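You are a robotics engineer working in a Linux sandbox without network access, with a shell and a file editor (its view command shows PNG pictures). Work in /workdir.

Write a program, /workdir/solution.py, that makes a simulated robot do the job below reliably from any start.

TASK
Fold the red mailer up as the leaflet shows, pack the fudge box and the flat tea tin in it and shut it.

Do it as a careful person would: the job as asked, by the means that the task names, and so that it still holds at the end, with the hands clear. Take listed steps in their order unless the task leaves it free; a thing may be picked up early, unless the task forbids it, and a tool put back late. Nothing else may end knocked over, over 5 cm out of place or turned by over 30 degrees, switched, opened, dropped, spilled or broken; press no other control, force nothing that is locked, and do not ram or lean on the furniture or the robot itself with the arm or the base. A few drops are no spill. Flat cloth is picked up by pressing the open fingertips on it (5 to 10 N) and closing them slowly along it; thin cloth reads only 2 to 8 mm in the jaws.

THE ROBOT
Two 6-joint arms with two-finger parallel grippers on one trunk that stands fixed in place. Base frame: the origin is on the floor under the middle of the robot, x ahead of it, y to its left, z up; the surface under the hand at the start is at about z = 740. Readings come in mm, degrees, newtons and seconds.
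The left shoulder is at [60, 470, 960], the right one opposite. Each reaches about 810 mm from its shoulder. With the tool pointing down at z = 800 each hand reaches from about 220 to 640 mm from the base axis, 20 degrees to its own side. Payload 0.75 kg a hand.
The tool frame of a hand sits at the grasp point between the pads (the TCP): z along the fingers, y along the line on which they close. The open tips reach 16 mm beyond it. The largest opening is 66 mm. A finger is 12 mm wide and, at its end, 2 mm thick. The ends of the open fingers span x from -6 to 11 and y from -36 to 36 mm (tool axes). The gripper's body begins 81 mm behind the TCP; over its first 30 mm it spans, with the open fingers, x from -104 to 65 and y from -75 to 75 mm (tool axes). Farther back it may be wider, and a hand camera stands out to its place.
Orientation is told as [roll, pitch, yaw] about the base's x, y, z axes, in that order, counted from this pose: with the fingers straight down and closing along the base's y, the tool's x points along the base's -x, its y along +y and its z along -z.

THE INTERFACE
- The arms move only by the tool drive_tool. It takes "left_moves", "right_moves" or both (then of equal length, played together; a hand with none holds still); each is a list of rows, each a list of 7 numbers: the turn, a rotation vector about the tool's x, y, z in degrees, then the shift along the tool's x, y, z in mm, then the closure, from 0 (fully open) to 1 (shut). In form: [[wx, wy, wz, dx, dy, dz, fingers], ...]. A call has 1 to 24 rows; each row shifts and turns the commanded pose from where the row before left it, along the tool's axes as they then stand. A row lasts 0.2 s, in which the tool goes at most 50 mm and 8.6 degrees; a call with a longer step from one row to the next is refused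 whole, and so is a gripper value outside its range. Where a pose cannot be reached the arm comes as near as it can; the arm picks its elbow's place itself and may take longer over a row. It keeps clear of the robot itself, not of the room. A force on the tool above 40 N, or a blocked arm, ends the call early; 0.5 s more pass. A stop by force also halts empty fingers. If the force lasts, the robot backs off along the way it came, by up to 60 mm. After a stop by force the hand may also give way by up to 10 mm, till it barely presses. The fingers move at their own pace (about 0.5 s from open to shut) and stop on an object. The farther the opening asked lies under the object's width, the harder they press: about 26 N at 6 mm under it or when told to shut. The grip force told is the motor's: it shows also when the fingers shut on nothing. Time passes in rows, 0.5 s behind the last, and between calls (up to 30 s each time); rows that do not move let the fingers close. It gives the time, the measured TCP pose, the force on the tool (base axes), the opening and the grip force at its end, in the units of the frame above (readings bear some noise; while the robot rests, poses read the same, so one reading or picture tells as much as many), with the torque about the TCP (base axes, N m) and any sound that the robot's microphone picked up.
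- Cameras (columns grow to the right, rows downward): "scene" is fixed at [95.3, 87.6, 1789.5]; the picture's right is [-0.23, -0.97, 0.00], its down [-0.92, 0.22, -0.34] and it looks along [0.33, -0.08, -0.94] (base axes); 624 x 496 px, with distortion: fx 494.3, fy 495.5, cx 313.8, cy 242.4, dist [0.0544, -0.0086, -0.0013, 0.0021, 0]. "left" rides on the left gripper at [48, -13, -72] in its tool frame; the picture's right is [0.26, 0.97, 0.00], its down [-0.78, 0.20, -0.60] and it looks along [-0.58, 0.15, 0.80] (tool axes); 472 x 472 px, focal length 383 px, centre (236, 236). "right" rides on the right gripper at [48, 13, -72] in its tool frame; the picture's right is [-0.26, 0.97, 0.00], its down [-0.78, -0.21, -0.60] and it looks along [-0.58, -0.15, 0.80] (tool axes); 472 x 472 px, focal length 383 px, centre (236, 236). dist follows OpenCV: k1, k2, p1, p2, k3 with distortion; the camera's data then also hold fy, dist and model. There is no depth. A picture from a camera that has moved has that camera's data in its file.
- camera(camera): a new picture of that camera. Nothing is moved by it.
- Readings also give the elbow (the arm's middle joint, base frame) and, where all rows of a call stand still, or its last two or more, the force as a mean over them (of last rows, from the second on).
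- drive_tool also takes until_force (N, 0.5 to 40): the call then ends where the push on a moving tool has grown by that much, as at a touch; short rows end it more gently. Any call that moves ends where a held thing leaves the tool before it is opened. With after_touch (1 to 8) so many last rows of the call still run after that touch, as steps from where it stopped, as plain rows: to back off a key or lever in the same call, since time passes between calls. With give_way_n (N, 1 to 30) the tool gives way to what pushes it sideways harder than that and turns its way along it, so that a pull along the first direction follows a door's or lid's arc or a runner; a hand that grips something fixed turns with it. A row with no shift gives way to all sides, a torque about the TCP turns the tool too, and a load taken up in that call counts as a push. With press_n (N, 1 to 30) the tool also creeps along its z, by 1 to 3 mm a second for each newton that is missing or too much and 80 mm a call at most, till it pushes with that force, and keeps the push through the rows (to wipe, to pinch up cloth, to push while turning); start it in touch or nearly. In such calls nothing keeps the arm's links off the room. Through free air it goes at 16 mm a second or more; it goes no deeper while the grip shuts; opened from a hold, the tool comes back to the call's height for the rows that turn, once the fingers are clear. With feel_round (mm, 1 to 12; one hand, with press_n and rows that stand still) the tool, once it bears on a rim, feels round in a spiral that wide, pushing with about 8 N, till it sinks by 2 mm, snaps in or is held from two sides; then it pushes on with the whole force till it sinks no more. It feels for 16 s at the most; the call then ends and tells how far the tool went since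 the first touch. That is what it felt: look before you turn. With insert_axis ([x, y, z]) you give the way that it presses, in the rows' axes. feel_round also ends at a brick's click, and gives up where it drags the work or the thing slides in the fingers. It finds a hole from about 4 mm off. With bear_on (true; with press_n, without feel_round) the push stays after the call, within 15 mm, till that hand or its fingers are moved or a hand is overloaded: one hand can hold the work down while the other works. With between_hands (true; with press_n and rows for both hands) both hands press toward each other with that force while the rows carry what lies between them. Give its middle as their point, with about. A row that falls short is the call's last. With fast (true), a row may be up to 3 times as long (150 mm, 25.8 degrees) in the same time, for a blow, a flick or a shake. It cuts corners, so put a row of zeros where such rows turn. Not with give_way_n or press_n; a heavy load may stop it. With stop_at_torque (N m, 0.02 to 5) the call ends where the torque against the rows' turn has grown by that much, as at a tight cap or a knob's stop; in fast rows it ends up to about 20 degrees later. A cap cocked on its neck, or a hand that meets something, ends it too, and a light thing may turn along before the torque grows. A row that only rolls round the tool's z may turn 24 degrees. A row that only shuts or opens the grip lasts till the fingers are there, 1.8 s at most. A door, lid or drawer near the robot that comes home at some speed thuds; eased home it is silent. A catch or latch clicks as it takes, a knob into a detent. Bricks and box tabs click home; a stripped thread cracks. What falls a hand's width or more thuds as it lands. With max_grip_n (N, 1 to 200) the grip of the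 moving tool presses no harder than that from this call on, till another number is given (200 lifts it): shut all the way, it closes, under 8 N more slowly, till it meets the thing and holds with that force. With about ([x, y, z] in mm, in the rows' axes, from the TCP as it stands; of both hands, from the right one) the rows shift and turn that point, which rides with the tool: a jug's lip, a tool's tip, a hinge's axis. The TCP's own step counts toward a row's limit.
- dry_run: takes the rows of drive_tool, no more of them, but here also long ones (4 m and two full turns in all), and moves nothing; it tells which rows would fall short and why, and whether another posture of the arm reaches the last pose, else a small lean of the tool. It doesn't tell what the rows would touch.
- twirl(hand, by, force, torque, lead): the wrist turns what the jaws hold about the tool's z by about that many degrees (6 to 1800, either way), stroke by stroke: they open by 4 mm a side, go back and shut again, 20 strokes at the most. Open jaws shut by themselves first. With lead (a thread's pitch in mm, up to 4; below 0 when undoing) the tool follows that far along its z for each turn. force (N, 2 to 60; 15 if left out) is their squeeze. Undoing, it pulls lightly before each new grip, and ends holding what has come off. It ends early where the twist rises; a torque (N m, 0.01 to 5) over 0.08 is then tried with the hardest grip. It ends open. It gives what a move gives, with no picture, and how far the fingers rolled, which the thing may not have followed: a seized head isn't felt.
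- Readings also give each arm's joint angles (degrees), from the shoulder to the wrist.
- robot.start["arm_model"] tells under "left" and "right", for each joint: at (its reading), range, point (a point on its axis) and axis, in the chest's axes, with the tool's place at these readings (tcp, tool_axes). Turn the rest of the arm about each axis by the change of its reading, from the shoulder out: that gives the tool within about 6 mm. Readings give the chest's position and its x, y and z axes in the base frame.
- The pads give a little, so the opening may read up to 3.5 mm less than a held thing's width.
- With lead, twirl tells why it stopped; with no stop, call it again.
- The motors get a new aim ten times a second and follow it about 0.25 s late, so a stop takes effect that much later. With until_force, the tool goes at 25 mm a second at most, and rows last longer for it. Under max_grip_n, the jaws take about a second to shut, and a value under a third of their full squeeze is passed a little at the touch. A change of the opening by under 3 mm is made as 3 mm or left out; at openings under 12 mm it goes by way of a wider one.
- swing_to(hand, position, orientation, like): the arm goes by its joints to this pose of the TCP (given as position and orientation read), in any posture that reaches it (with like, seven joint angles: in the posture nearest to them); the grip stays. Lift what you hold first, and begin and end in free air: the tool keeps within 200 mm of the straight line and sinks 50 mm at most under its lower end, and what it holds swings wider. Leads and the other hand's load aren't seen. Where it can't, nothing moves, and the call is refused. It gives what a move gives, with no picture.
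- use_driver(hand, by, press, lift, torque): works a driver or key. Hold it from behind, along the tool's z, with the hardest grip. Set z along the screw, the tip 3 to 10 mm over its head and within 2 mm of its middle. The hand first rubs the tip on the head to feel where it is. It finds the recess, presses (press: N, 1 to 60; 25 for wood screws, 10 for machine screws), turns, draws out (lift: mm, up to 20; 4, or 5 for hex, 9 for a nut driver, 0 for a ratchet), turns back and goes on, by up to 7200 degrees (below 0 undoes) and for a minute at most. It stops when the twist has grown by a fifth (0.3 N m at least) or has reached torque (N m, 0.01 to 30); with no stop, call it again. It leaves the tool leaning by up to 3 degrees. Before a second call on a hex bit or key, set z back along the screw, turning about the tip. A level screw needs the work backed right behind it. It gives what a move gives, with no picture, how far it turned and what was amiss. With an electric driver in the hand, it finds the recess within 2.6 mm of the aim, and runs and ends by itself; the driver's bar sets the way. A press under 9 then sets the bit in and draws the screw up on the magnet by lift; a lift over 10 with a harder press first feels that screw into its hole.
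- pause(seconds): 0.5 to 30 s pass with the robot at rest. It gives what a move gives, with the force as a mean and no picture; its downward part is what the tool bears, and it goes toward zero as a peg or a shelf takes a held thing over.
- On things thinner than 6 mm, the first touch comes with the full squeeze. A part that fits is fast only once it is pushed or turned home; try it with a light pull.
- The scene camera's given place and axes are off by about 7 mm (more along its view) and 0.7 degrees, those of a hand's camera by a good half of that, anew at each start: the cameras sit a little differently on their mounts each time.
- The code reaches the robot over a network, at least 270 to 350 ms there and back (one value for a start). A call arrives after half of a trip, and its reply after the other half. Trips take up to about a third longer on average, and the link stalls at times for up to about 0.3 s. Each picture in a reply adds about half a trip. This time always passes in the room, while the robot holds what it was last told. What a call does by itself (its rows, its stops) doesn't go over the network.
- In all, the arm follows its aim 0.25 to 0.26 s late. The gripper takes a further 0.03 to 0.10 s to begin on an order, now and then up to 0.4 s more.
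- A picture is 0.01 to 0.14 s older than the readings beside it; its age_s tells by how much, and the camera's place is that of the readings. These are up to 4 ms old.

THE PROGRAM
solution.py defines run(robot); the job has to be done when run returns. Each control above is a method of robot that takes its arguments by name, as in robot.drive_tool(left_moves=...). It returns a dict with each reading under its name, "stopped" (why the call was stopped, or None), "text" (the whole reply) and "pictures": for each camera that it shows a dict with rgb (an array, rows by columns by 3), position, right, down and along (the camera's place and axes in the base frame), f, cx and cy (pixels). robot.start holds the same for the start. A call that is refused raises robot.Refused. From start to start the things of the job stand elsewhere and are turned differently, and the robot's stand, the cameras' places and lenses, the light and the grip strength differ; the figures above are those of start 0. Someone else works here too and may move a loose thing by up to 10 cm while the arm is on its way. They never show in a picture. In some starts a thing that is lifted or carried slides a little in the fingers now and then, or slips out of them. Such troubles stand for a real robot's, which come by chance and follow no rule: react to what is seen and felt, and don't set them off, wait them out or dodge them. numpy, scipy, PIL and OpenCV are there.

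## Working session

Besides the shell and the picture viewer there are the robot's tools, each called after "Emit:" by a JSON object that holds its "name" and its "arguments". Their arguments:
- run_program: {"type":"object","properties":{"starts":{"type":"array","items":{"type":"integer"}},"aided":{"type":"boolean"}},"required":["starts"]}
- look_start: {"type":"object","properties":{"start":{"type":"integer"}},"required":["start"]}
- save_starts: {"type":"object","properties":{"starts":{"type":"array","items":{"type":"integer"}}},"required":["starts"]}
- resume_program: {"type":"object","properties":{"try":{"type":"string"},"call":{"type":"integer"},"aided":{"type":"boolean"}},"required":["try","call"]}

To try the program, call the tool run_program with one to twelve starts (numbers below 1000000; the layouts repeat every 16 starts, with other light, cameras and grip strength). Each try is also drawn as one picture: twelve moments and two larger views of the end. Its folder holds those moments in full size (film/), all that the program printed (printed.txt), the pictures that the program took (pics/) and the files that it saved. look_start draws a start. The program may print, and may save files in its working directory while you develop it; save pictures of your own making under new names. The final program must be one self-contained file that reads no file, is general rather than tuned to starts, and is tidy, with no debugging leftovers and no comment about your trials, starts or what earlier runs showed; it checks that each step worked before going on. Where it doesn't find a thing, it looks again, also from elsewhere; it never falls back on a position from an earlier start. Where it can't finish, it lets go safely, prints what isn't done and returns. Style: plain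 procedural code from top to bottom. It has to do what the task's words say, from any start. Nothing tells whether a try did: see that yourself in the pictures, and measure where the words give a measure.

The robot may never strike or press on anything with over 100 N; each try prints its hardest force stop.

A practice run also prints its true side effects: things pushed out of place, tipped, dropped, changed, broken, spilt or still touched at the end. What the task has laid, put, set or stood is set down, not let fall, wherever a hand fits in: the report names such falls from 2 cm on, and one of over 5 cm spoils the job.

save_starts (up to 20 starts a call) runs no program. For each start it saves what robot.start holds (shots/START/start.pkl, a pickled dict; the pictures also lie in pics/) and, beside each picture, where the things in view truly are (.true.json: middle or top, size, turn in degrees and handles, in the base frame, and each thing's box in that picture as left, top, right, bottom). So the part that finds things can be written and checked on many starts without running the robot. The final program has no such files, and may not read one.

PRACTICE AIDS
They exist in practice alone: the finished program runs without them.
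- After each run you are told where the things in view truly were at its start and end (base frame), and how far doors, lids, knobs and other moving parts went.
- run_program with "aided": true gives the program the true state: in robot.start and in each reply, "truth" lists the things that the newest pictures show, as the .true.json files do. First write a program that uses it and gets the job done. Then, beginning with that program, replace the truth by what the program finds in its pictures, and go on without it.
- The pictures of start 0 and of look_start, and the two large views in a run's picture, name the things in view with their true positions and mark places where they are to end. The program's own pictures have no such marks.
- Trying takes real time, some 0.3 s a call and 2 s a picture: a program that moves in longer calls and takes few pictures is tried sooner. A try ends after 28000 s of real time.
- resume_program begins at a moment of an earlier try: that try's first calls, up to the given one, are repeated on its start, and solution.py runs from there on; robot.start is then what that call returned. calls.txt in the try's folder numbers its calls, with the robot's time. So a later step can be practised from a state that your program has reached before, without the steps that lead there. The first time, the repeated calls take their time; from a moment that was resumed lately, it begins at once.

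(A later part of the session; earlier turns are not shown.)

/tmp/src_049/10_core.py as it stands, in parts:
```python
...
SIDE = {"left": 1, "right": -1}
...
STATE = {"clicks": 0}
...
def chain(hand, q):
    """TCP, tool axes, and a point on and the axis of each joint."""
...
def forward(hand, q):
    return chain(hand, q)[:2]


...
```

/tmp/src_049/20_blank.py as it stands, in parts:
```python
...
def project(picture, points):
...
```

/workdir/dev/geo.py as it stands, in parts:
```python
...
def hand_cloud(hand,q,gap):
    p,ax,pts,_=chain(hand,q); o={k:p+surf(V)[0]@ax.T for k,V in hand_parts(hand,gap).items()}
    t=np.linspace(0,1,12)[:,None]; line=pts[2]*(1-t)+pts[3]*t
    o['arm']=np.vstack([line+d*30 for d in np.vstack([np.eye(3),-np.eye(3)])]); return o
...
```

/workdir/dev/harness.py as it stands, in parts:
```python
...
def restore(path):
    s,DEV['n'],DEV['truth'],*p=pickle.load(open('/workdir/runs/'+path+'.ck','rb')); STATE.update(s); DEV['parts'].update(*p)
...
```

```bash
cd /workdir; cut -c1-190 runs/049_start13/printed.txt; cut -c1-170 runs/048_start13/printed.txt | head -36
```

```text
[368] shut (0, 38, -10) 31 30.5 l:[-15.4  33.4 173.5] e[-1.4 -3.3 -6.9] F[0. 1. 3.] | B=90 F=90 LID=-3 Lwing=89 Rwing=84 TUCK=70 box 387 -12 741 yaw -90 tilt 0
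[369] shut (2, 62, -12) 38 38.8 l:[-15.8  22.2 168.2] e[-1.8 -3.1 -3.5] F[-1. -0.  3.] | B=90 F=90 Lwing=89 Rwing=84 TUCK=76 box 387 -12 741 yaw -90 tilt 0
[370] shut (10, 84, -12) 38 39.0 l:[-15.8   7.4 154.6] e[-1.8 -0.8 -2.6] F[4. 5. 3.] | B=91 F=90 LID=9 Lwing=89 Rwing=84 TUCK=93 box 387 -12 741 yaw -90 tilt 0
[371] shut (24, 98, -6) 32 33.5 l:[-15.7 -13.3 137.3] e[-1.7 -1.7 -0.7] F[3. 3. 4.] | B=91 F=90 LID=24 Lwing=89 Rwing=84 TUCK=101 box 387 -12 741 yaw -90 tilt 0
[372] shut (38, 110, 0) 34 34.0 l:[-15.6 -22.4 124.8] e[-1.6  2.2  8. ] F[4. 5. 6.] | B=91 F=90 LID=30 Lwing=89 Rwing=85 TUCK=108 box 387 -12 741 yaw -90 tilt 0
[373] shut (48, 117, 5) 35 34.8 l:[-15.3 -29.8 112.7] e[-1.3  0.4 11.2] F[-1.  1.  6.] | B=91 F=90 LID=38 Lwing=89 Rwing=88 TUCK=110 box 387 -12 741 yaw -90 tilt 0
[374] shut (56, 118, 9) 37 37.2 l:[-14.3 -38.2  95.5] e[-0.3 -3.4  5.9] F[ 1. -0.  5.] | B=91 F=90 LID=51 Lwing=89 Rwing=88 TUCK=111 box 387 -12 741 yaw -90 tilt 0
[375] shut (63, 115, 11) 42 41.2 l:[-14.4 -41.4  86.3] e[-0.4 -2.3  7.3] F[ 0. -2.  5.] | B=91 F=90 LID=56 Lwing=89 Rwing=88 TUCK=109 box 387 -12 741 yaw -90 tilt 0
[376] shut (69, 110, 12) 49 47.0 l:[-14.1 -48.   69.8] e[-0.1 -5.1  0.3] F[-0. -2.  6.] | B=90 F=89 LID=71 Lwing=89 Rwing=89 TUCK=102 box 387 -12 741 yaw -90 tilt 0
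[377] press (69, 55, 3) l:[-18.1   2.   78.1] e[-4.1  1.3 -3. ] F[5. 6. 1.] | B=91 F=89 LID=69 Lwing=89 Rwing=89 TUCK=104 box 387 -12 741 yaw -90 tilt 0
[378] press (80, 60, 4) l:[-19.7  -6.7  64.7] e[-5.7  0.6 -7.2] F[1. 2. 4.] | B=91 F=89 LID=85 Lwing=89 Rwing=89 TUCK=94 box 387 -12 741 yaw -90 tilt 0
[379] press (90, 64, 6) l:[-20.3  -9.9  58.3] e[-6.3  2.6 -3.2] F[-1.  3.  8.] | B=91 F=89 LID=91 Lwing=89 Rwing=89 TUCK=88 box 387 -12 741 yaw -90 tilt 0
[380] off l:[-22.1 -42.4 159.7] e[-1.8 -1.2 -1.8] F[-0. -0. -2.] | B=91 F=89 LID=91 Lwing=89 Rwing=89 TUCK=88 box 387 -12 741 yaw -90 tilt 0
[384] end | B=91 F=89 LID=91 Lwing=89 TUCK=88 box 387 -12 741 yaw -90 tilt 0
[311] held l:[-83.1  -4.   63.3] e[ 1.2 -1.8 -1.2] F[ 0.  1. 18.] | B=89 F=90 LID=-6 box 387 -12 741 yaw -90 tilt 0
[316] around r:[ 53.   60.7 180.4] e[ 1.  -2.6 -2.1] F[ 2. -2.  0.] | B=89 F=90 LID=-5 box 387 -12 741 yaw -90 tilt 0
[317] grip 2.0 r:[ 52.4  62.  181.2] e[ 0.4 -1.3 -1.2] F[ 2. -1.  1.] | B=90 F=90 LID=-4 box 387 -12 742 yaw -90 tilt 0
[318] tuck 40 r:[ 52.1  34.2 176.7] e[ 0.1 -1.9 -0.6] F[-2.  1.  1.] | B=90 F=90 LID=2 TUCK=35 box 387 -12 741 yaw -90 tilt 0
[319] tuck 80 r:[ 51.9  25.2 163.3] e[-0.1 -2.6  0.2] F[-0.  0.  4.] | B=90 F=90 LID=3 TUCK=76 box 387 -12 741 yaw -90 tilt 0
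[320] tuck 112.0 r:[ 51.9  27.2 151.1] e[-0.1 -2.   1.1] F[ 1. -3.  4.] | B=90 F=90 LID=2 TUCK=109 box 387 -12 741 yaw -90 tilt 0
[321] tuck 66 r:[ 52.1  28.6 167.7] e[ 0.1 -1.  -1. ] F[-1. -1. -1.] | B=91 F=90 TUCK=64 box 387 -12 741 yaw -90 tilt 0
[322] free r:[120.9  14.6 174. ] e[ 0.5 -1.7 -0.7] F[-2.  2. -2.] | B=91 F=90 LID=-2 TUCK=57 box 387 -12 741 yaw -90 tilt 0
[325] around r:[ 99.   50.  109.9] e[ 1.7 -1.4 -4.1] F[ 1. -3.  1.] | B=91 F=90 LID=-2 TUCK=57 box 387 -12 741 yaw -90 tilt 0
[326] grip 2.0 r:[ 98.8  51.2 109.8] e[ 1.5 -0.2 -4.2] F[ 2. -2.  1.] | B=91 F=90 TUCK=56 box 387 -12 741 yaw -90 tilt 0
[327] wing 45 r:[ 92.6  34.1 111.5] e[ 1.2 -3.2 -2.5] F[-1.  3. -4.] | B=91 F=90 Rwing=43 TUCK=56 box 386 -12 742 yaw -90 tilt 1
[328] wing 88.0 r:[ 77.1  28.8 109.8] e[-0.9 -2.7 -4.2] F[ 3. -2.  0.] | B=90 F=90 Rwing=86 TUCK=56 box 387 -12 742 yaw -90 tilt 0
[329] wing 45 r:[ 92.5  35.5 110.1] e[ 1.1 -1.9 -3.9] F[-4.  2. -3.] | B=90 F=90 Rwing=45 TUCK=56 box 387 -12 742 yaw -90 tilt 0
[330] free r:[126.4   3.1 139.2] e[ 0.7  0.1 -0.7] F[-2.  2. -1.] | B=90 F=90 Rwing=44 TUCK=56 box 387 -12 741 yaw -90 tilt 0
[331] behind r:[104.2  59.   83.7] e[ 0.8 -3.1 -1.3] F[ 2. -2.  1.] | B=90 F=90 Rwing=44 TUCK=56 box 387 -12 741 yaw -90 tilt 0
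[332] wing 65 r:[92.3 23.3 86.2] e[-0.7 -6.2 -0.8] F[ 0.  5. -2.] | B=90 F=90 Rwing=71 TUCK=56 box 387 -12 742 yaw -90 tilt 0
[333] wing 100 r:[77.5 23.6 85.3] e[ 0.5 -1.1 -1.7] F[ 1.  3. -2.] | B=90 F=90 LID=-2 Rwing=96 TUCK=56 box 387 -12 742 yaw -90 tilt 0
[334] wing 135 r:[62.  29.9 84.4] e[ 1.2 -0.4 -2.6] F[ 4. -4.  1.] | B=90 F=90 LID=-4 Rwing=128 TUCK=56 box 387 -12 742 yaw -90 tilt 0
[335] pinch 11.8 r:[55.5 49.5 84.5] e[ 3.5  1.4 -2.5] F[ 4. -2.  2.] | B=90 F=90 Rwing=160 TUCK=56 box 387 -12 742 yaw -89 tilt 0
[336] out r:[156.8  41.4 133. ] e[ 1.1 -1.2 -1. ] F[-2.  3. -2.] | B=90 F=90 LID=-3 Rwing=84 TUCK=56 box 387 -12 741 yaw -89 tilt 0
[340] one | B=90 F=90 LID=-3 Rwing=84 TUCK=56 box 387 -12 741 yaw -89 tilt 0
resync right [-5.5 -1.2 -4.5]
[346] held r:[83.5 -2.9 63.5] e[-0.8 -0.8 -1. ] F[-0.  3. 22.] | B=90 F=90 LID=-3 Rwing=84 TUCK=56 box 387 -12 741 yaw -89 tilt 0
[350] around l:[-97.8  49.7 112.8] e[-0.5 -1.7 -1.2] F[-1. -2.  0.] | B=90 F=90 LID=-3 Rwing=84 TUCK=56 box 387 -12 741 yaw -90 tilt 0
[351] grip 2.0 l:[-97.6  51.4 113.3] e[-0.3 -0.  -0.7] F[-3. -2.  2.] | B=90 F=90 Rwing=84 TUCK=56 box 387 -12 741 yaw -90 tilt 0
[352] wing 45 l:[-91.9  37.2 112.6] e[-0.4 -0.2 -1.4] F[-3. -2.  0.] | B=90 F=90 Lwing=44 Rwing=84 TUCK=56 box 387 -12 742 yaw -90 tilt 0
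[353] wing 88.0 l:[-77.2  30.5 112.5] e[ 0.8 -1.  -1.5] F[-2. -0.  0.] | B=90 F=90 Lwing=88 Rwing=84 TUCK=56 box 387 -12 741 yaw -90 tilt 0
[354] wing 45 l:[-91.9  35.8 112.2] e[-0.5 -1.6 -1.8] F[ 4.  3. -2.] | B=90 F=90 Lwing=46 Rwing=84 TUCK=56 box 387 -12 741 yaw -90 tilt 0
[355] free l:[-127.5    1.3  139. ] e[-1.7 -1.7 -0.8] F[ 2.  1. -2.] | B=90 F=90 Lwing=44 Rwing=84 TUCK=56 box 387 -12 741 yaw -90 tilt 0
[356] behind l:[-104.9   61.7   84.8] e[-1.5 -0.3 -0.2] F[-2. -3.  0.] | B=90 F=90 Lwing=44 Rwing=84 TUCK=56 box 387 -12 741 yaw -90 tilt 0
[357] wing 65 l:[-91.5  25.2  84.1] e[ 1.5 -4.3 -2.9] F[-0.  4. -2.] | B=90 F=90 Lwing=70 Rwing=84 TUCK=56 box 387 -12 742 yaw -90 tilt 0
[358] wing 100 l:[-77.4  24.9  85.2] e[-0.5  0.2 -1.8] F[ 0.  3. -2.] | B=90 F=90 LID=-2 Lwing=96 Rwing=84 TUCK=56 box 387 -12 742 yaw -90 tilt 1
[359] wing 135 l:[-62.   31.7  86.3] e[-1.3  1.3 -0.7] F[-5. -3.  1.] | B=90 F=90 LID=-4 Lwing=130 Rwing=84 TUCK=56 box 387 -12 742 yaw -90 tilt 1
[360] pinch 11.8 l:[-52.2  48.4  84.9] e[-0.3  0.3 -2.1] F[-3. -2.  2.] | B=90 F=90 Lwing=163 Rwing=84 TUCK=56 box 387 -12 741 yaw -90 tilt 0
[361] out l:[-155.1   41.9  132.9] e[ 0.6 -0.7 -1.1] F[ 1.  3. -2.] | B=90 F=90 LID=-3 Lwing=89 Rwing=84 TUCK=56 box 387 -12 741 yaw -90 tilt 0
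[363] two | B=90 F=90 LID=-3 Lwing=89 Rwing=84 TUCK=56 box 387 -12 741 yaw -90 tilt 0
```

```bash
cd /workdir; cut -c1-200 runs/027_start13/printed.txt | head -14; echo; cut -c1-210 runs/040_start13/printed.txt | sed -n '14,60p'; echo; cut -c1-170 runs/024_start13/printed.txt | head -18
```

```text
[157] hold l:[-22.3  -3.1   3.2] e[-1.6 -2.5 -0.7] F[-2.  1. 28.] | B=77 F=80 Lbe=85 Lfe=87 Rbe=86 Rfe=81 box 379 -6 741 yaw -90 tilt 0
[160] edge r:[207.2 -25.6   1.1] e[-1.5 -1.6  1.1] F[12. -7.  9.] | B=77 F=80 Lbe=85 Lfe=87 Rbe=86 Rfe=81 box 379 -6 741 yaw -90 tilt 0
[161] top r:[149.3 -27.   55.1] e[ 7.4 -3.  -8.6] F[ 4. -1.  1.] | B=77 F=80 Lbe=85 Lfe=87 Rbe=86 Rfe=81 Rin=14 Rout=8 Rtop=65 box 379 -6 741 yaw -90 tilt 0
[162] prised r:[119.9 -24.5  81.5] e[ 2.3 -0.6 -1.1] F[ 2. -0. -2.] | B=77 F=80 Lbe=85 Lfe=87 Rbe=86 Rfe=81 Rin=10 Rout=25 Rtop=57 box 379 -6 741 yaw -90 tilt 0
[167] under r:[163.1  -7.7  17.2] e[ 1.4 -0.3 -2.7] F[ 2. -2.  1.] | B=77 F=80 Lbe=85 Lfe=87 Rbe=86 Rfe=81 Rin=6 Rout=12 Rtop=42 box 379 -6 741 yaw -90 tilt 0
[168] lift 0 r:[145.1  -5.9  49.1] e[-0.1  1.5  1.3] F[ 3. -1. -2.] | B=77 F=80 Lbe=85 Lfe=87 Rbe=86 Rfe=81 Rin=6 Rout=32 Rtop=44 box 379 -6 741 yaw -90 tilt 0
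[169] lift 1 r:[116.9  -6.4  67.7] e[-1.7  1.   1.7] F[ 3. -1. -2.] | B=77 F=80 Lbe=85 Lfe=87 Rbe=86 Rfe=81 Rin=6 Rout=58 Rtop=44 box 379 -6 741 yaw -90 tilt 0
[170] lift 2 r:[83.5 -8.9 72.6] e[ 0.2  0.7 -2.2] F[ 3. -0.  4.] | B=77 F=80 Lbe=85 Lfe=87 Rbe=88 Rfe=88 Rin=6 Rout=84 Rtop=48 box 379 -6 741 yaw -90 tilt 0
[171] out r:[199.6 -13.1  92.2] e[ 0.9 -1.  -0.6] F[-2.  3. -2.] | B=77 F=80 Lbe=85 Lfe=87 Rbe=86 Rfe=88 Rin=4 Rout=41 Rtop=32 box 379 -6 741 yaw -90 tilt 0
[174] done | B=77 F=80 Lfe=87 Rbe=86 Rfe=88 Rin=4 Rout=41 Rtop=32 box 379 -5 741 yaw -90 tilt 0
[177] ear l:[-87.   15.4  29.8] e[-0.9 -0.6  0.1] F[ 2.  0. 18.] | B=93 F=80 Lbe=88 Lfe=87 Rin=4 Rout=40 Rtop=32 box 383 -5 742 yaw -88 tilt 0
[179] free l:[-88.4 -13.4  99.3] e[-1.3 -2.2 -2.3] F[ 4.  1. -2.] | B=85 F=80 Lbe=85 Lfe=87 Rin=4 Rout=40 Rtop=32 box 383 -5 741 yaw -88 tilt 0
[184] front l:[-41.8 -51.9  39.9] e[ 0.2 -0.4 -1.6] F[ 1. -1. 15.] | B=82 F=89 Lbe=85 Lfe=87 Rin=4 Rout=40 Rtop=31 box 379 -9 742 yaw -90 tilt 0
[188] at r:[148.3   0.2  63.1] e[-0.  -1.8 -0.8] F[ 3. -1.  1.] | B=82 F=89 Lbe=85 Lfe=87 Rbe=86 Rfe=88 Rin=7 Rout=48 Rtop=44 box 379 -9 742 yaw -90 tilt 0

   ## 201 {'heard': 'click'}
[201] slide 9.0 5.7 r:[ 82.9 -12.   14.8] e[-1.6 -1.1  0.8] F[ 0. -3. 10.] | B=88 F=89 Lbe=88 Rbe=90 Rfe=90 Rin=100 Rout=90 Rtop=81 box 379 -8 741 yaw -91 tilt 0
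[202] slide 9.2 5.4 r:[ 82.9 -10.9  12.2] e[-1.6 -1.   1.2] F[-1. -1. 16.] | B=88 F=89 Lbe=88 Rbe=90 Rfe=90 Rin=100 Rout=90 Rtop=81 box 379 -8 741 yaw -90 tilt 0
[203] slide 9.2 5.6 r:[83.4 -9.7  9.5] e[-1.1 -0.6  0.5] F[-2. -0. 18.] | B=88 F=88 Lbe=88 Rbe=89 Rfe=90 Rin=100 Rout=90 Rtop=81 box 379 -8 741 yaw -90 tilt 0
[206] above r:[84.4 -5.7 70.6] e[ 3.4  0.3 -1.4] F[0. 0. 2.] | B=88 F=89 Lbe=88 Rbe=89 Rfe=89 Rin=98 Rout=90 Rtop=81 box 379 -8 742 yaw -91 tilt 0
[207] pressed r:[83.9 -5.7 62.6] e[2.9 0.3 0.6] F[ 0.  1. 16.] | B=88 F=89 Lbe=88 Rbe=90 Rfe=90 Rin=85 Rout=90 Rtop=95 box 379 -8 741 yaw -91 tilt 0
[208] rolled r:[81.6 -5.1 93.4] e[0.6 0.9 1.4] F[ 0.  1. -2.] | B=88 F=89 Lbe=88 Rbe=89 Rfe=89 Rin=85 Rout=90 Rtop=94 box 379 -8 742 yaw -91 tilt 0
[218] front r:[ 42.8 -51.1  40.3] e[ 0.8  0.4 -1.2] F[ 3. -2. 17.] | B=88 F=90 Lbe=88 Lfe=86 Rin=85 Rout=90 Rtop=94 box 380 -8 741 yaw -91 tilt 0
[223] edge l:[-207.4  -30.     0.4] e[ 1.3 -0.   0.4] F[-12.  -7.   8.] | B=89 F=90 Lbe=88 Lfe=86 Rin=85 Rout=90 Rtop=94 box 380 -8 742 yaw -91 tilt 0
[224] top l:[-149.1  -31.6   55.4] e[-7.4 -1.6 -8.6] F[-4. -2.  2.] | B=89 F=90 Lbe=88 Lfe=86 Lin=12 Lout=6 Ltop=71 Rin=85 Rout=90 Rtop=94 box 381 -9 742 yaw -91 tilt 0
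[225] prised l:[-121.   -31.7   79.5] e[-3.1 -0.4 -3.4] F[-1.  0. -4.] | B=89 F=90 Lbe=88 Lfe=86 Lin=9 Lout=19 Ltop=65 Rin=85 Rout=90 Rtop=94 box 381 -9 742 yaw -91 tilt 0
[231] lifted l:[-85.8 -10.   72.8] e[-2.6 -0.3 -2.1] F[-3. -0.  3.] | B=89 F=90 Lbe=88 Lfe=89 Lin=5 Lout=80 Ltop=54 Rin=85 Rout=90 Rtop=94 box 381 -9 742 yaw -91 tilt 0
[232] out l:[-200.4  -11.4   93. ] e[-1.7  0.6  0.2] F[ 2.  3. -2.] | B=89 F=90 Lfe=86 Lin=2 Lout=39 Ltop=35 Rin=85 Rout=90 Rtop=94 box 381 -9 742 yaw -91 tilt 0
[236] at l:[-137.4  -24.2   52.3] e[-1.4 -0.2 -0.7] F[-3. -2.  2.] | B=89 F=90 Lbe=88 Lfe=86 Lin=3 Lout=48 Ltop=40 Rin=85 Rout=90 Rtop=94 box 381 -8 742 yaw -91 tilt 0
[237] roll 2 gap 16.8 l:[-113.5  -25.1   64.5] e[-0.  -1.1 -1.5] F[-3. -2.  0.] | B=89 F=90 Lbe=88 Lfe=88 Lin=3 Lout=65 Ltop=38 Rin=85 Rout=90 Rtop=94 box 381 -8 742 yaw -91 tilt 0
[238] roll 3 gap 16.8 l:[-97.3 -24.8  69.1] e[-0.3 -0.8 -1.4] F[-4. -2.  1.] | B=89 F=90 Lbe=88 Lfe=89 Lin=3 Lout=79 Ltop=38 Rin=85 Rout=90 Rtop=94 box 381 -8 742 yaw -91 tilt 0
[239] roll 4 gap 17.0 l:[-83.6 -23.4  69.6] e[ 0.4  0.6 -1.4] F[-4. -4.  2.] | B=89 F=90 Lbe=89 Lfe=89 Lin=3 Lout=90 Ltop=38 Rin=85 Rout=90 Rtop=94 box 381 -8 742 yaw -91 tilt 0
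[240] roll 5 gap 17.0 l:[-77.7 -23.7  64.2] e[-0.2  0.3 -2.3] F[-5. -1.  6.] | B=89 F=90 Lbe=90 Lfe=90 Lin=4 Lout=90 Ltop=70 Rin=85 Rout=90 Rtop=94 box 381 -8 742 yaw -91 tilt 0
[241] roll 6 gap 17.2 l:[-74.5 -24.3  57.4] e[ 0.  -0.3 -2.6] F[-5. -1.  8.] | B=89 F=90 Lbe=90 Lfe=90 Lin=8 Lout=90 Ltop=99 Rin=85 Rout=90 Rtop=94 box 381 -9 741 yaw -91 tilt 0
[242] roll 7 gap 18.0 l:[-73.9 -24.4  55.2] e[ 0.6 -0.4  1.2] F[-3. -0. 13.] | B=89 F=90 Lbe=90 Lfe=90 Lin=16 Lout=90 Ltop=100 Rin=85 Rout=90 Rtop=94 box 381 -9 741 yaw -91 tilt 0
[243] roll 8 gap 18.0 l:[-74.2 -25.8  42.4] e[ 0.3 -3.4 -4.6] F[2. 0. 5.] | B=89 F=90 Lbe=90 Lfe=90 Lin=58 Lout=90 Ltop=100 Rin=85 Rout=90 Rtop=94 box 381 -9 741 yaw -91 tilt 0
[244] roll 9 gap 21.8 l:[-68.  -21.   31.5] e[ 1.  -3.4 -1.5] F[-3. -3.  3.] | B=89 F=90 Lbe=90 Lfe=90 Lin=58 Lout=90 Ltop=99 Rin=85 Rout=90 Rtop=94 box 381 -9 741 yaw -91 tilt 0
[245] roll 10 gap 25.5 l:[-64.8 -12.4  17.9] e[ 0.2 -0.8  1.9] F[-3. -4.  3.] | B=89 F=90 Lbe=89 Lfe=89 Lin=61 Lout=90 Ltop=98 Rin=85 Rout=90 Rtop=94 box 381 -9 741 yaw -91 tilt 0
[246] roll 11 gap 10.0 l:[-84.7 -12.   19.1] e[-0.2 -0.4  3.1] F[-1. -2.  3.] | B=89 F=90 Lbe=90 Lfe=90 Lin=110 Lout=90 Ltop=69 Rin=85 Rout=90 Rtop=94 box 381 -9 741 yaw -91 tilt 0
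[247] shut 8.5 l:[-85.2 -11.8  19. ] e[-0.7 -0.2  3. ] F[ 2. -0. -3.] | B=89 F=90 Lbe=90 Lfe=90 Lin=109 Lout=90 Ltop=71 Rin=85 Rout=90 Rtop=94 box 381 -9 742 yaw -91 tilt 0
[248] light 9.0 7.6 l:[-85.2 -11.9  19.1] e[-0.7 -0.3  3.1] F[ 2.  0. -4.] | B=89 F=90 Lbe=90 Lfe=90 Lin=109 Lout=90 Ltop=71 Rin=85 Rout=90 Rtop=94 box 381 -8 742 yaw -91 tilt 0
   ## 249 {'heard': 'click'}
[249] slide 9.0 6.2 l:[-85.2 -11.2  14.5] e[-0.7 -0.3  0.5] F[-5. -4. 12.] | B=89 F=90 Lbe=90 Lfe=90 Lin=99 Lout=90 Ltop=81 Rin=85 Rout=90 Rtop=94 box 381 -9 741 yaw -91 tilt 0
[250] slide 9.2 6.6 l:[-85.3  -9.6  11.4] e[-0.8  0.2  0.4] F[-2. -1. 17.] | B=89 F=90 Lbe=90 Lfe=90 Lin=99 Lout=90 Ltop=81 Rin=85 Rout=90 Rtop=94 box 381 -9 741 yaw -91 tilt 0
[251] slide 9.2 6.2 l:[-85.3  -8.1   8.1] e[-0.8  1.  -0.9] F[-0.  1. 18.] | B=89 F=89 Lbe=90 Lfe=90 Lin=99 Lout=90 Ltop=81 Rin=85 Rout=90 Rtop=94 box 381 -9 741 yaw -91 tilt 0
[254] above l:[-83.4  -6.7  71.7] e[-2.4 -0.7 -0.3] F[1. 0. 1.] | B=89 F=89 Lbe=89 Lfe=89 Lin=97 Lout=90 Ltop=82 Rin=85 Rout=90 Rtop=94 box 380 -7 742 yaw -90 tilt 0
[255] pressed l:[-83.7  -6.8  60.5] e[-2.7 -0.8 -1.5] F[ 2.  0. 13.] | B=89 F=89 Lbe=89 Lfe=89 Lin=84 Lout=90 Ltop=95 Rin=85 Rout=90 Rtop=94 box 380 -7 741 yaw -90 tilt 0
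[256] rolled l:[-82.8  -6.7  90.7] e[-1.8 -0.7 -1.3] F[ 0. -0. -2.] | B=89 F=90 Lbe=89 Lfe=89 Lin=84 Lout=90 Ltop=95 Rin=85 Rout=90 Rtop=94 box 380 -7 741 yaw -90 tilt 0
[262] done | B=89 Lbe=89 Lin=84 Lout=90 Ltop=95 Rin=85 Rout=90 Rtop=94 box 380 -7 742 yaw -90 tilt 0

[107] hold l:[-40.2  -9.8   3.3] e[-1.5 -4.  -0.9] F[-4. -2. 27.] | B=82 F=85 Lbe=-9 Lfe=-7 Rbe=3 Rfe=5 box 379 -7 741 yaw -90 tilt 0
[110] behind r:[113.3 -77.9  10.4] e[ 0.3 -2.  -3.6] F[ 1. -1.  2.] | B=82 F=85 Lbe=-9 Lfe=-7 Rfe=5 box 379 -8 741 yaw -90 tilt 0
[111] front 30 r:[119.1 -37.8  12.9] e[ 0.9  0.2 -1.1] F[ 2. -3.  3.] | B=82 F=84 Lbe=-9 Lfe=-7 Rbe=3 Rfe=30 box 379 -8 741 yaw -90 tilt 0
[112] front 80 r:[ 93.4 -18.5  10.9] e[-1.8 -0.7 -1.3] F[ 2. -1.  0.] | B=82 F=84 Lbe=-9 Lfe=-7 Rbe=3 Rfe=83 box 379 -8 741 yaw -90 tilt 0
[113] front 120 r:[ 70.2 -23.4   9.4] e[-1.6 -4.9 -1.4] F[ 3. -1.  0.] | B=82 F=82 Lbe=-9 Lfe=-7 Rbe=3 Rfe=128 box 379 -8 741 yaw -90 tilt 0
[114] front 158.0 r:[ 53.7 -37.9   7.1] e[-0.2 -4.6 -2.4] F[ 2. -0.  2.] | B=82 F=78 Lbe=-9 Lfe=-7 Rbe=3 Rfe=168 box 379 -8 741 yaw -90 tilt 0
[115] out r:[167.9 -31.4  71.1] e[ 0.3 -1.   0.8] F[-2.  1. -1.] | B=82 F=78 Lbe=-9 Lfe=-7 Rbe=3 Rfe=88 box 379 -8 741 yaw -90 tilt 0
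[118] behind r:[114.4  75.1  12.6] e[ 1.5 -1.1 -1.4] F[-1. -1.  1.] | B=82 F=78 Lbe=-9 Lfe=-6 Rbe=3 Rfe=88 box 379 -8 741 yaw -90 tilt 0
[119] back 30 r:[119.5  36.6  13.8] e[ 0.9 -2.1 -0.2] F[-0.  3. -2.] | B=82 F=78 Lbe=-9 Lfe=-6 Rbe=33 Rfe=88 box 379 -8 741 yaw -90 tilt 0
[120] back 80 r:[93.5 15.3 12.6] e[-0.6 -2.3  0.3] F[-1.  1. -2.] | B=82 F=78 Lbe=-9 Lfe=-6 Rbe=83 Rfe=88 box 379 -8 741 yaw -90 tilt 0
[121] back 120 r:[69.9 18.3 13.7] e[-1.2 -0.7  2.9] F[-0.  1. -1.] | B=81 F=78 Lbe=-9 Lfe=-6 Rbe=122 Rfe=88 box 379 -8 741 yaw -90 tilt 0
[122] back 158.0 r:[54.4 36.3  9.7] e[0.5 2.9 0.2] F[ 2. -2.  2.] | B=79 F=78 Lbe=-9 Lfe=-6 Rbe=163 Rfe=88 box 379 -8 741 yaw -90 tilt 0
[123] out r:[164.6  22.5  74.4] e[ 1.4 -2.2 -0.7] F[-1.  2. -2.] | B=79 F=78 Lbe=-9 Lfe=-6 Rbe=86 Rfe=88 box 380 -8 741 yaw -90 tilt 0
[126] ears done | B=79 F=78 Lbe=-9 Rbe=86 Rfe=88 box 378 -6 741 yaw -90 tilt 0
[131] hold r:[38.9 -9.1  4.7] e[ 0.2 -3.3  0.5] F[-0. -0. 22.] | B=79 F=78 Lbe=-9 Lfe=-6 Rbe=86 Rfe=83 box 379 -5 741 yaw -90 tilt 0
[135] behind l:[-113.5  -77.3   12.5] e[-0.4 -1.4 -1.5] F[-2. -1.  2.] | B=79 F=78 Lfe=-6 Rbe=86 Rfe=82 box 379 -5 741 yaw -90 tilt 0
[136] front 30 l:[-117.5  -37.2   13.6] e[ 0.7  0.7 -0.4] F[-2. -3.  2.] | B=79 F=79 Lbe=-9 Lfe=31 Rbe=86 Rfe=81 box 379 -5 741 yaw -90 tilt 0
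[137] front 80 l:[-93.6 -18.2  13.9] e[ 1.6 -0.4  1.7] F[-3. -2.  2.] | B=79 F=80 Lbe=-9 Lfe=82 Rbe=86 Rfe=81 box 379 -5 741 yaw -90 tilt 0
```

```bash
cd /workdir; cat > /tmp/v.py <<'E'
exec(open('/workdir/dev/geo.py').read()); exec(open('/workdir/dev/harness.py').read())
restore('040_start13/262')
pic=pickle.load(open('/workdir/runs/041_start13/tray.pic','rb'))[0]
from scipy.optimize import least_squares
for q3 in ([22,-4,106],[20,-6,100],[16,-6,100]):
  for h in SIDE:
    print(h,chain(h,np.r_[q3,0,60,0])[2][3])
    def f(w):
        p,ax=forward(h,np.r_[q3,w]); c=dict(place=p+ax@STATE[h]['lens'],axes=ax@STATE[h]['view'],f=383,cx=236,cy=236)
        return np.r_[project(c,[395,0,800])-[236,205],30*c['axes'][2,0]*3]
    r=least_squares(f,[10,70,-70]); q=np.r_[q3,r.x]; p,ax=forward(h,q)
    c=dict(place=p+ax@STATE[h]['lens'],axes=ax@STATE[h]['view'],f=383,cx=236,cy=236)
    print(q,r.fun,'tcp',p,'z',ax[:,2]*10,'x',ax[:,0]*10,'cam',c['place'])
    s=SIDE[h]; print(project(c,[[380,209*s,740],[380,-209*s,740],[430,72*s,951],[430,-72*s,951],[270,0,740],[595,0,740],[330,120*s,740]]).round().tolist())
    A=np.vstack(list(hand_cloud(h,q,66).values())); w=A-pic['place']; T=pic['place']+w*((740-pic['place'][2])/w[:,2])[:,None]; print('shadow',T.min(0),T.max(0),'low',A[:,2].min())
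print(STATE['left']['lens'],STATE['right']['lens'])
E
python3 /tmp/v.py; python3 - <<'E'
import pickle
for s in range(16):
    st=pickle.load(open(f'/workdir/shots/{s}/start.pkl','rb')); print(s,[round(v) for v in st['pictures']['scene']['position']],round(st['pictures']['scene']['f']),round(st['pictures']['left']['f']),end=' | ')
E
```

```text
left [ 368.2  345.5 1201.1]
[ 22.   -4.  106.   19.9  69.7 -83.9] [-0.  0.  0.] tcp [ 373.3  274.7 1014.4] z [ 0.3 -3.5 -9.3] x [ 1.8  9.2 -3.4] cam [ 368.5  355.9 1068.2]
[[237.0, -18.0], [218.0, 250.0], [286.0, 304.0], [263.0, 354.0], [134.0, 161.0], [392.0, 174.0], [178.0, 78.0]]
shadow [-70.  291.6 740. ] [562.4 872.4 740. ] low 993.6687159398157
right [ 368.2 -345.5 1201.1]
[ 22.   -4.  106.   19.6  69.4 -82.9] [ 0.  0. -0.] tcp [ 374.4 -275.5 1014.1] z [ 0.3  3.5 -9.4] x [ 1.7 -9.3 -3.4] cam [ 362.5 -338.6 1057. ]
[[229.0, -34.0], [257.0, 252.0], [180.0, 311.0], [210.0, 361.0], [343.0, 158.0], [75.0, 175.0], [294.0, 70.0]]
shadow [ -70.  -949.3  740. ] [ 563.  -339.2  740. ] low 993.4338340495244
left [ 367.8  358.  1243.7]
[ 20.   -6.  100.   16.8  78.9 -82.6] [ 0. -0. -0.] tcp [ 372.2  296.1 1053.9] z [ 0.2 -3.1 -9.5] x [ 1.8  9.4 -3. ] cam [ 367.7  374.7 1111.5]
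[[236.0, 7.0], [219.0, 253.0], [281.0, 286.0], [261.0, 342.0], [143.0, 166.0], [379.0, 178.0], [185.0, 90.0]]
shadow [-88.5 330.2 740. ] [581.3 883.2 740. ] low 1033.595226364647
right [ 367.8 -358.  1243.7]
[ 20.   -6.  100.   16.5  78.7 -81.6] [-0.  0.  0.] tcp [ 373.  -296.9 1053.6] z [ 0.3  3.1 -9.5] x [ 1.7 -9.4 -3. ] cam [ 361.5 -357.9 1099.5]
[[231.0, -5.0], [256.0, 254.0], [187.0, 291.0], [212.0, 348.0], [333.0, 163.0], [88.0, 180.0], [287.0, 83.0]]
shadow [ -88.5 -960.5  740. ] [ 581.8 -384.8  740. ] low 1033.4175563209708
left [ 374.9  379.7 1243.7]
[ 16.   -6.  100.   18.7  80.1 -87.9] [ 0. -0.  0.] tcp [ 378.1  313.3 1055.4] z [ 0.2 -3.3 -9.4] x [ 2.   9.2 -3.2] cam [ 375.3  393.3 1111.1]
[[231.0, 16.0], [222.0, 250.0], [277.0, 285.0], [261.0, 337.0], [145.0, 168.0], [377.0, 176.0], [184.0, 95.0]]
shadow [-87.3 363.8 740. ] [592.2 886.7 740. ] low 1034.8663370948527
right [ 374.9 -379.7 1243.7]
[ 16.   -6.  100.   18.4  79.9 -87.1] [-0.  0. -0.] tcp [ 378.9 -314.1 1055.1] z [ 0.2  3.3 -9.4] x [ 1.9 -9.3 -3.2] cam [ 368.8 -376.4 1099.6]
[[237.0, 4.0], [252.0, 251.0], [191.0, 290.0], [211.0, 343.0], [330.0, 165.0], [90.0, 177.0], [289.0, 89.0]]
shadow [ -87.3 -964.   740. ] [ 592.7 -419.   740. ] low 1034.6699941843442
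[ 55.4 -13.1 -79.2] [ 41.8  17.1 -62.6]
0 [95, 88, 1790] 494 383 | 1 [81, 117, 1733] 418 383 | 2 [-77, 74, 2112] 670 383 | 3 [185, -71, 1738] 482 383 | 4 [-17, -127, 2052] 670 383 | 5 [236, -200, 1734] 421 383 | 6 [97, -71, 1847] 365 383 | 7 [23, -70, 2149] 588 383 | 8 [176, 37, 1807] 538 383 | 9 [95, -159, 1806] 470 383 | 10 [88, -154, 1834] 376 383 | 11 [179, -202, 1727] 526 383 | 12 [72, -151, 1792] 417 383 | 13 [218, 48, 1848] 444 383 | 14 [37, -177, 2030] 654 383 | 15 [212, -95, 1856] 527 383 | 
```

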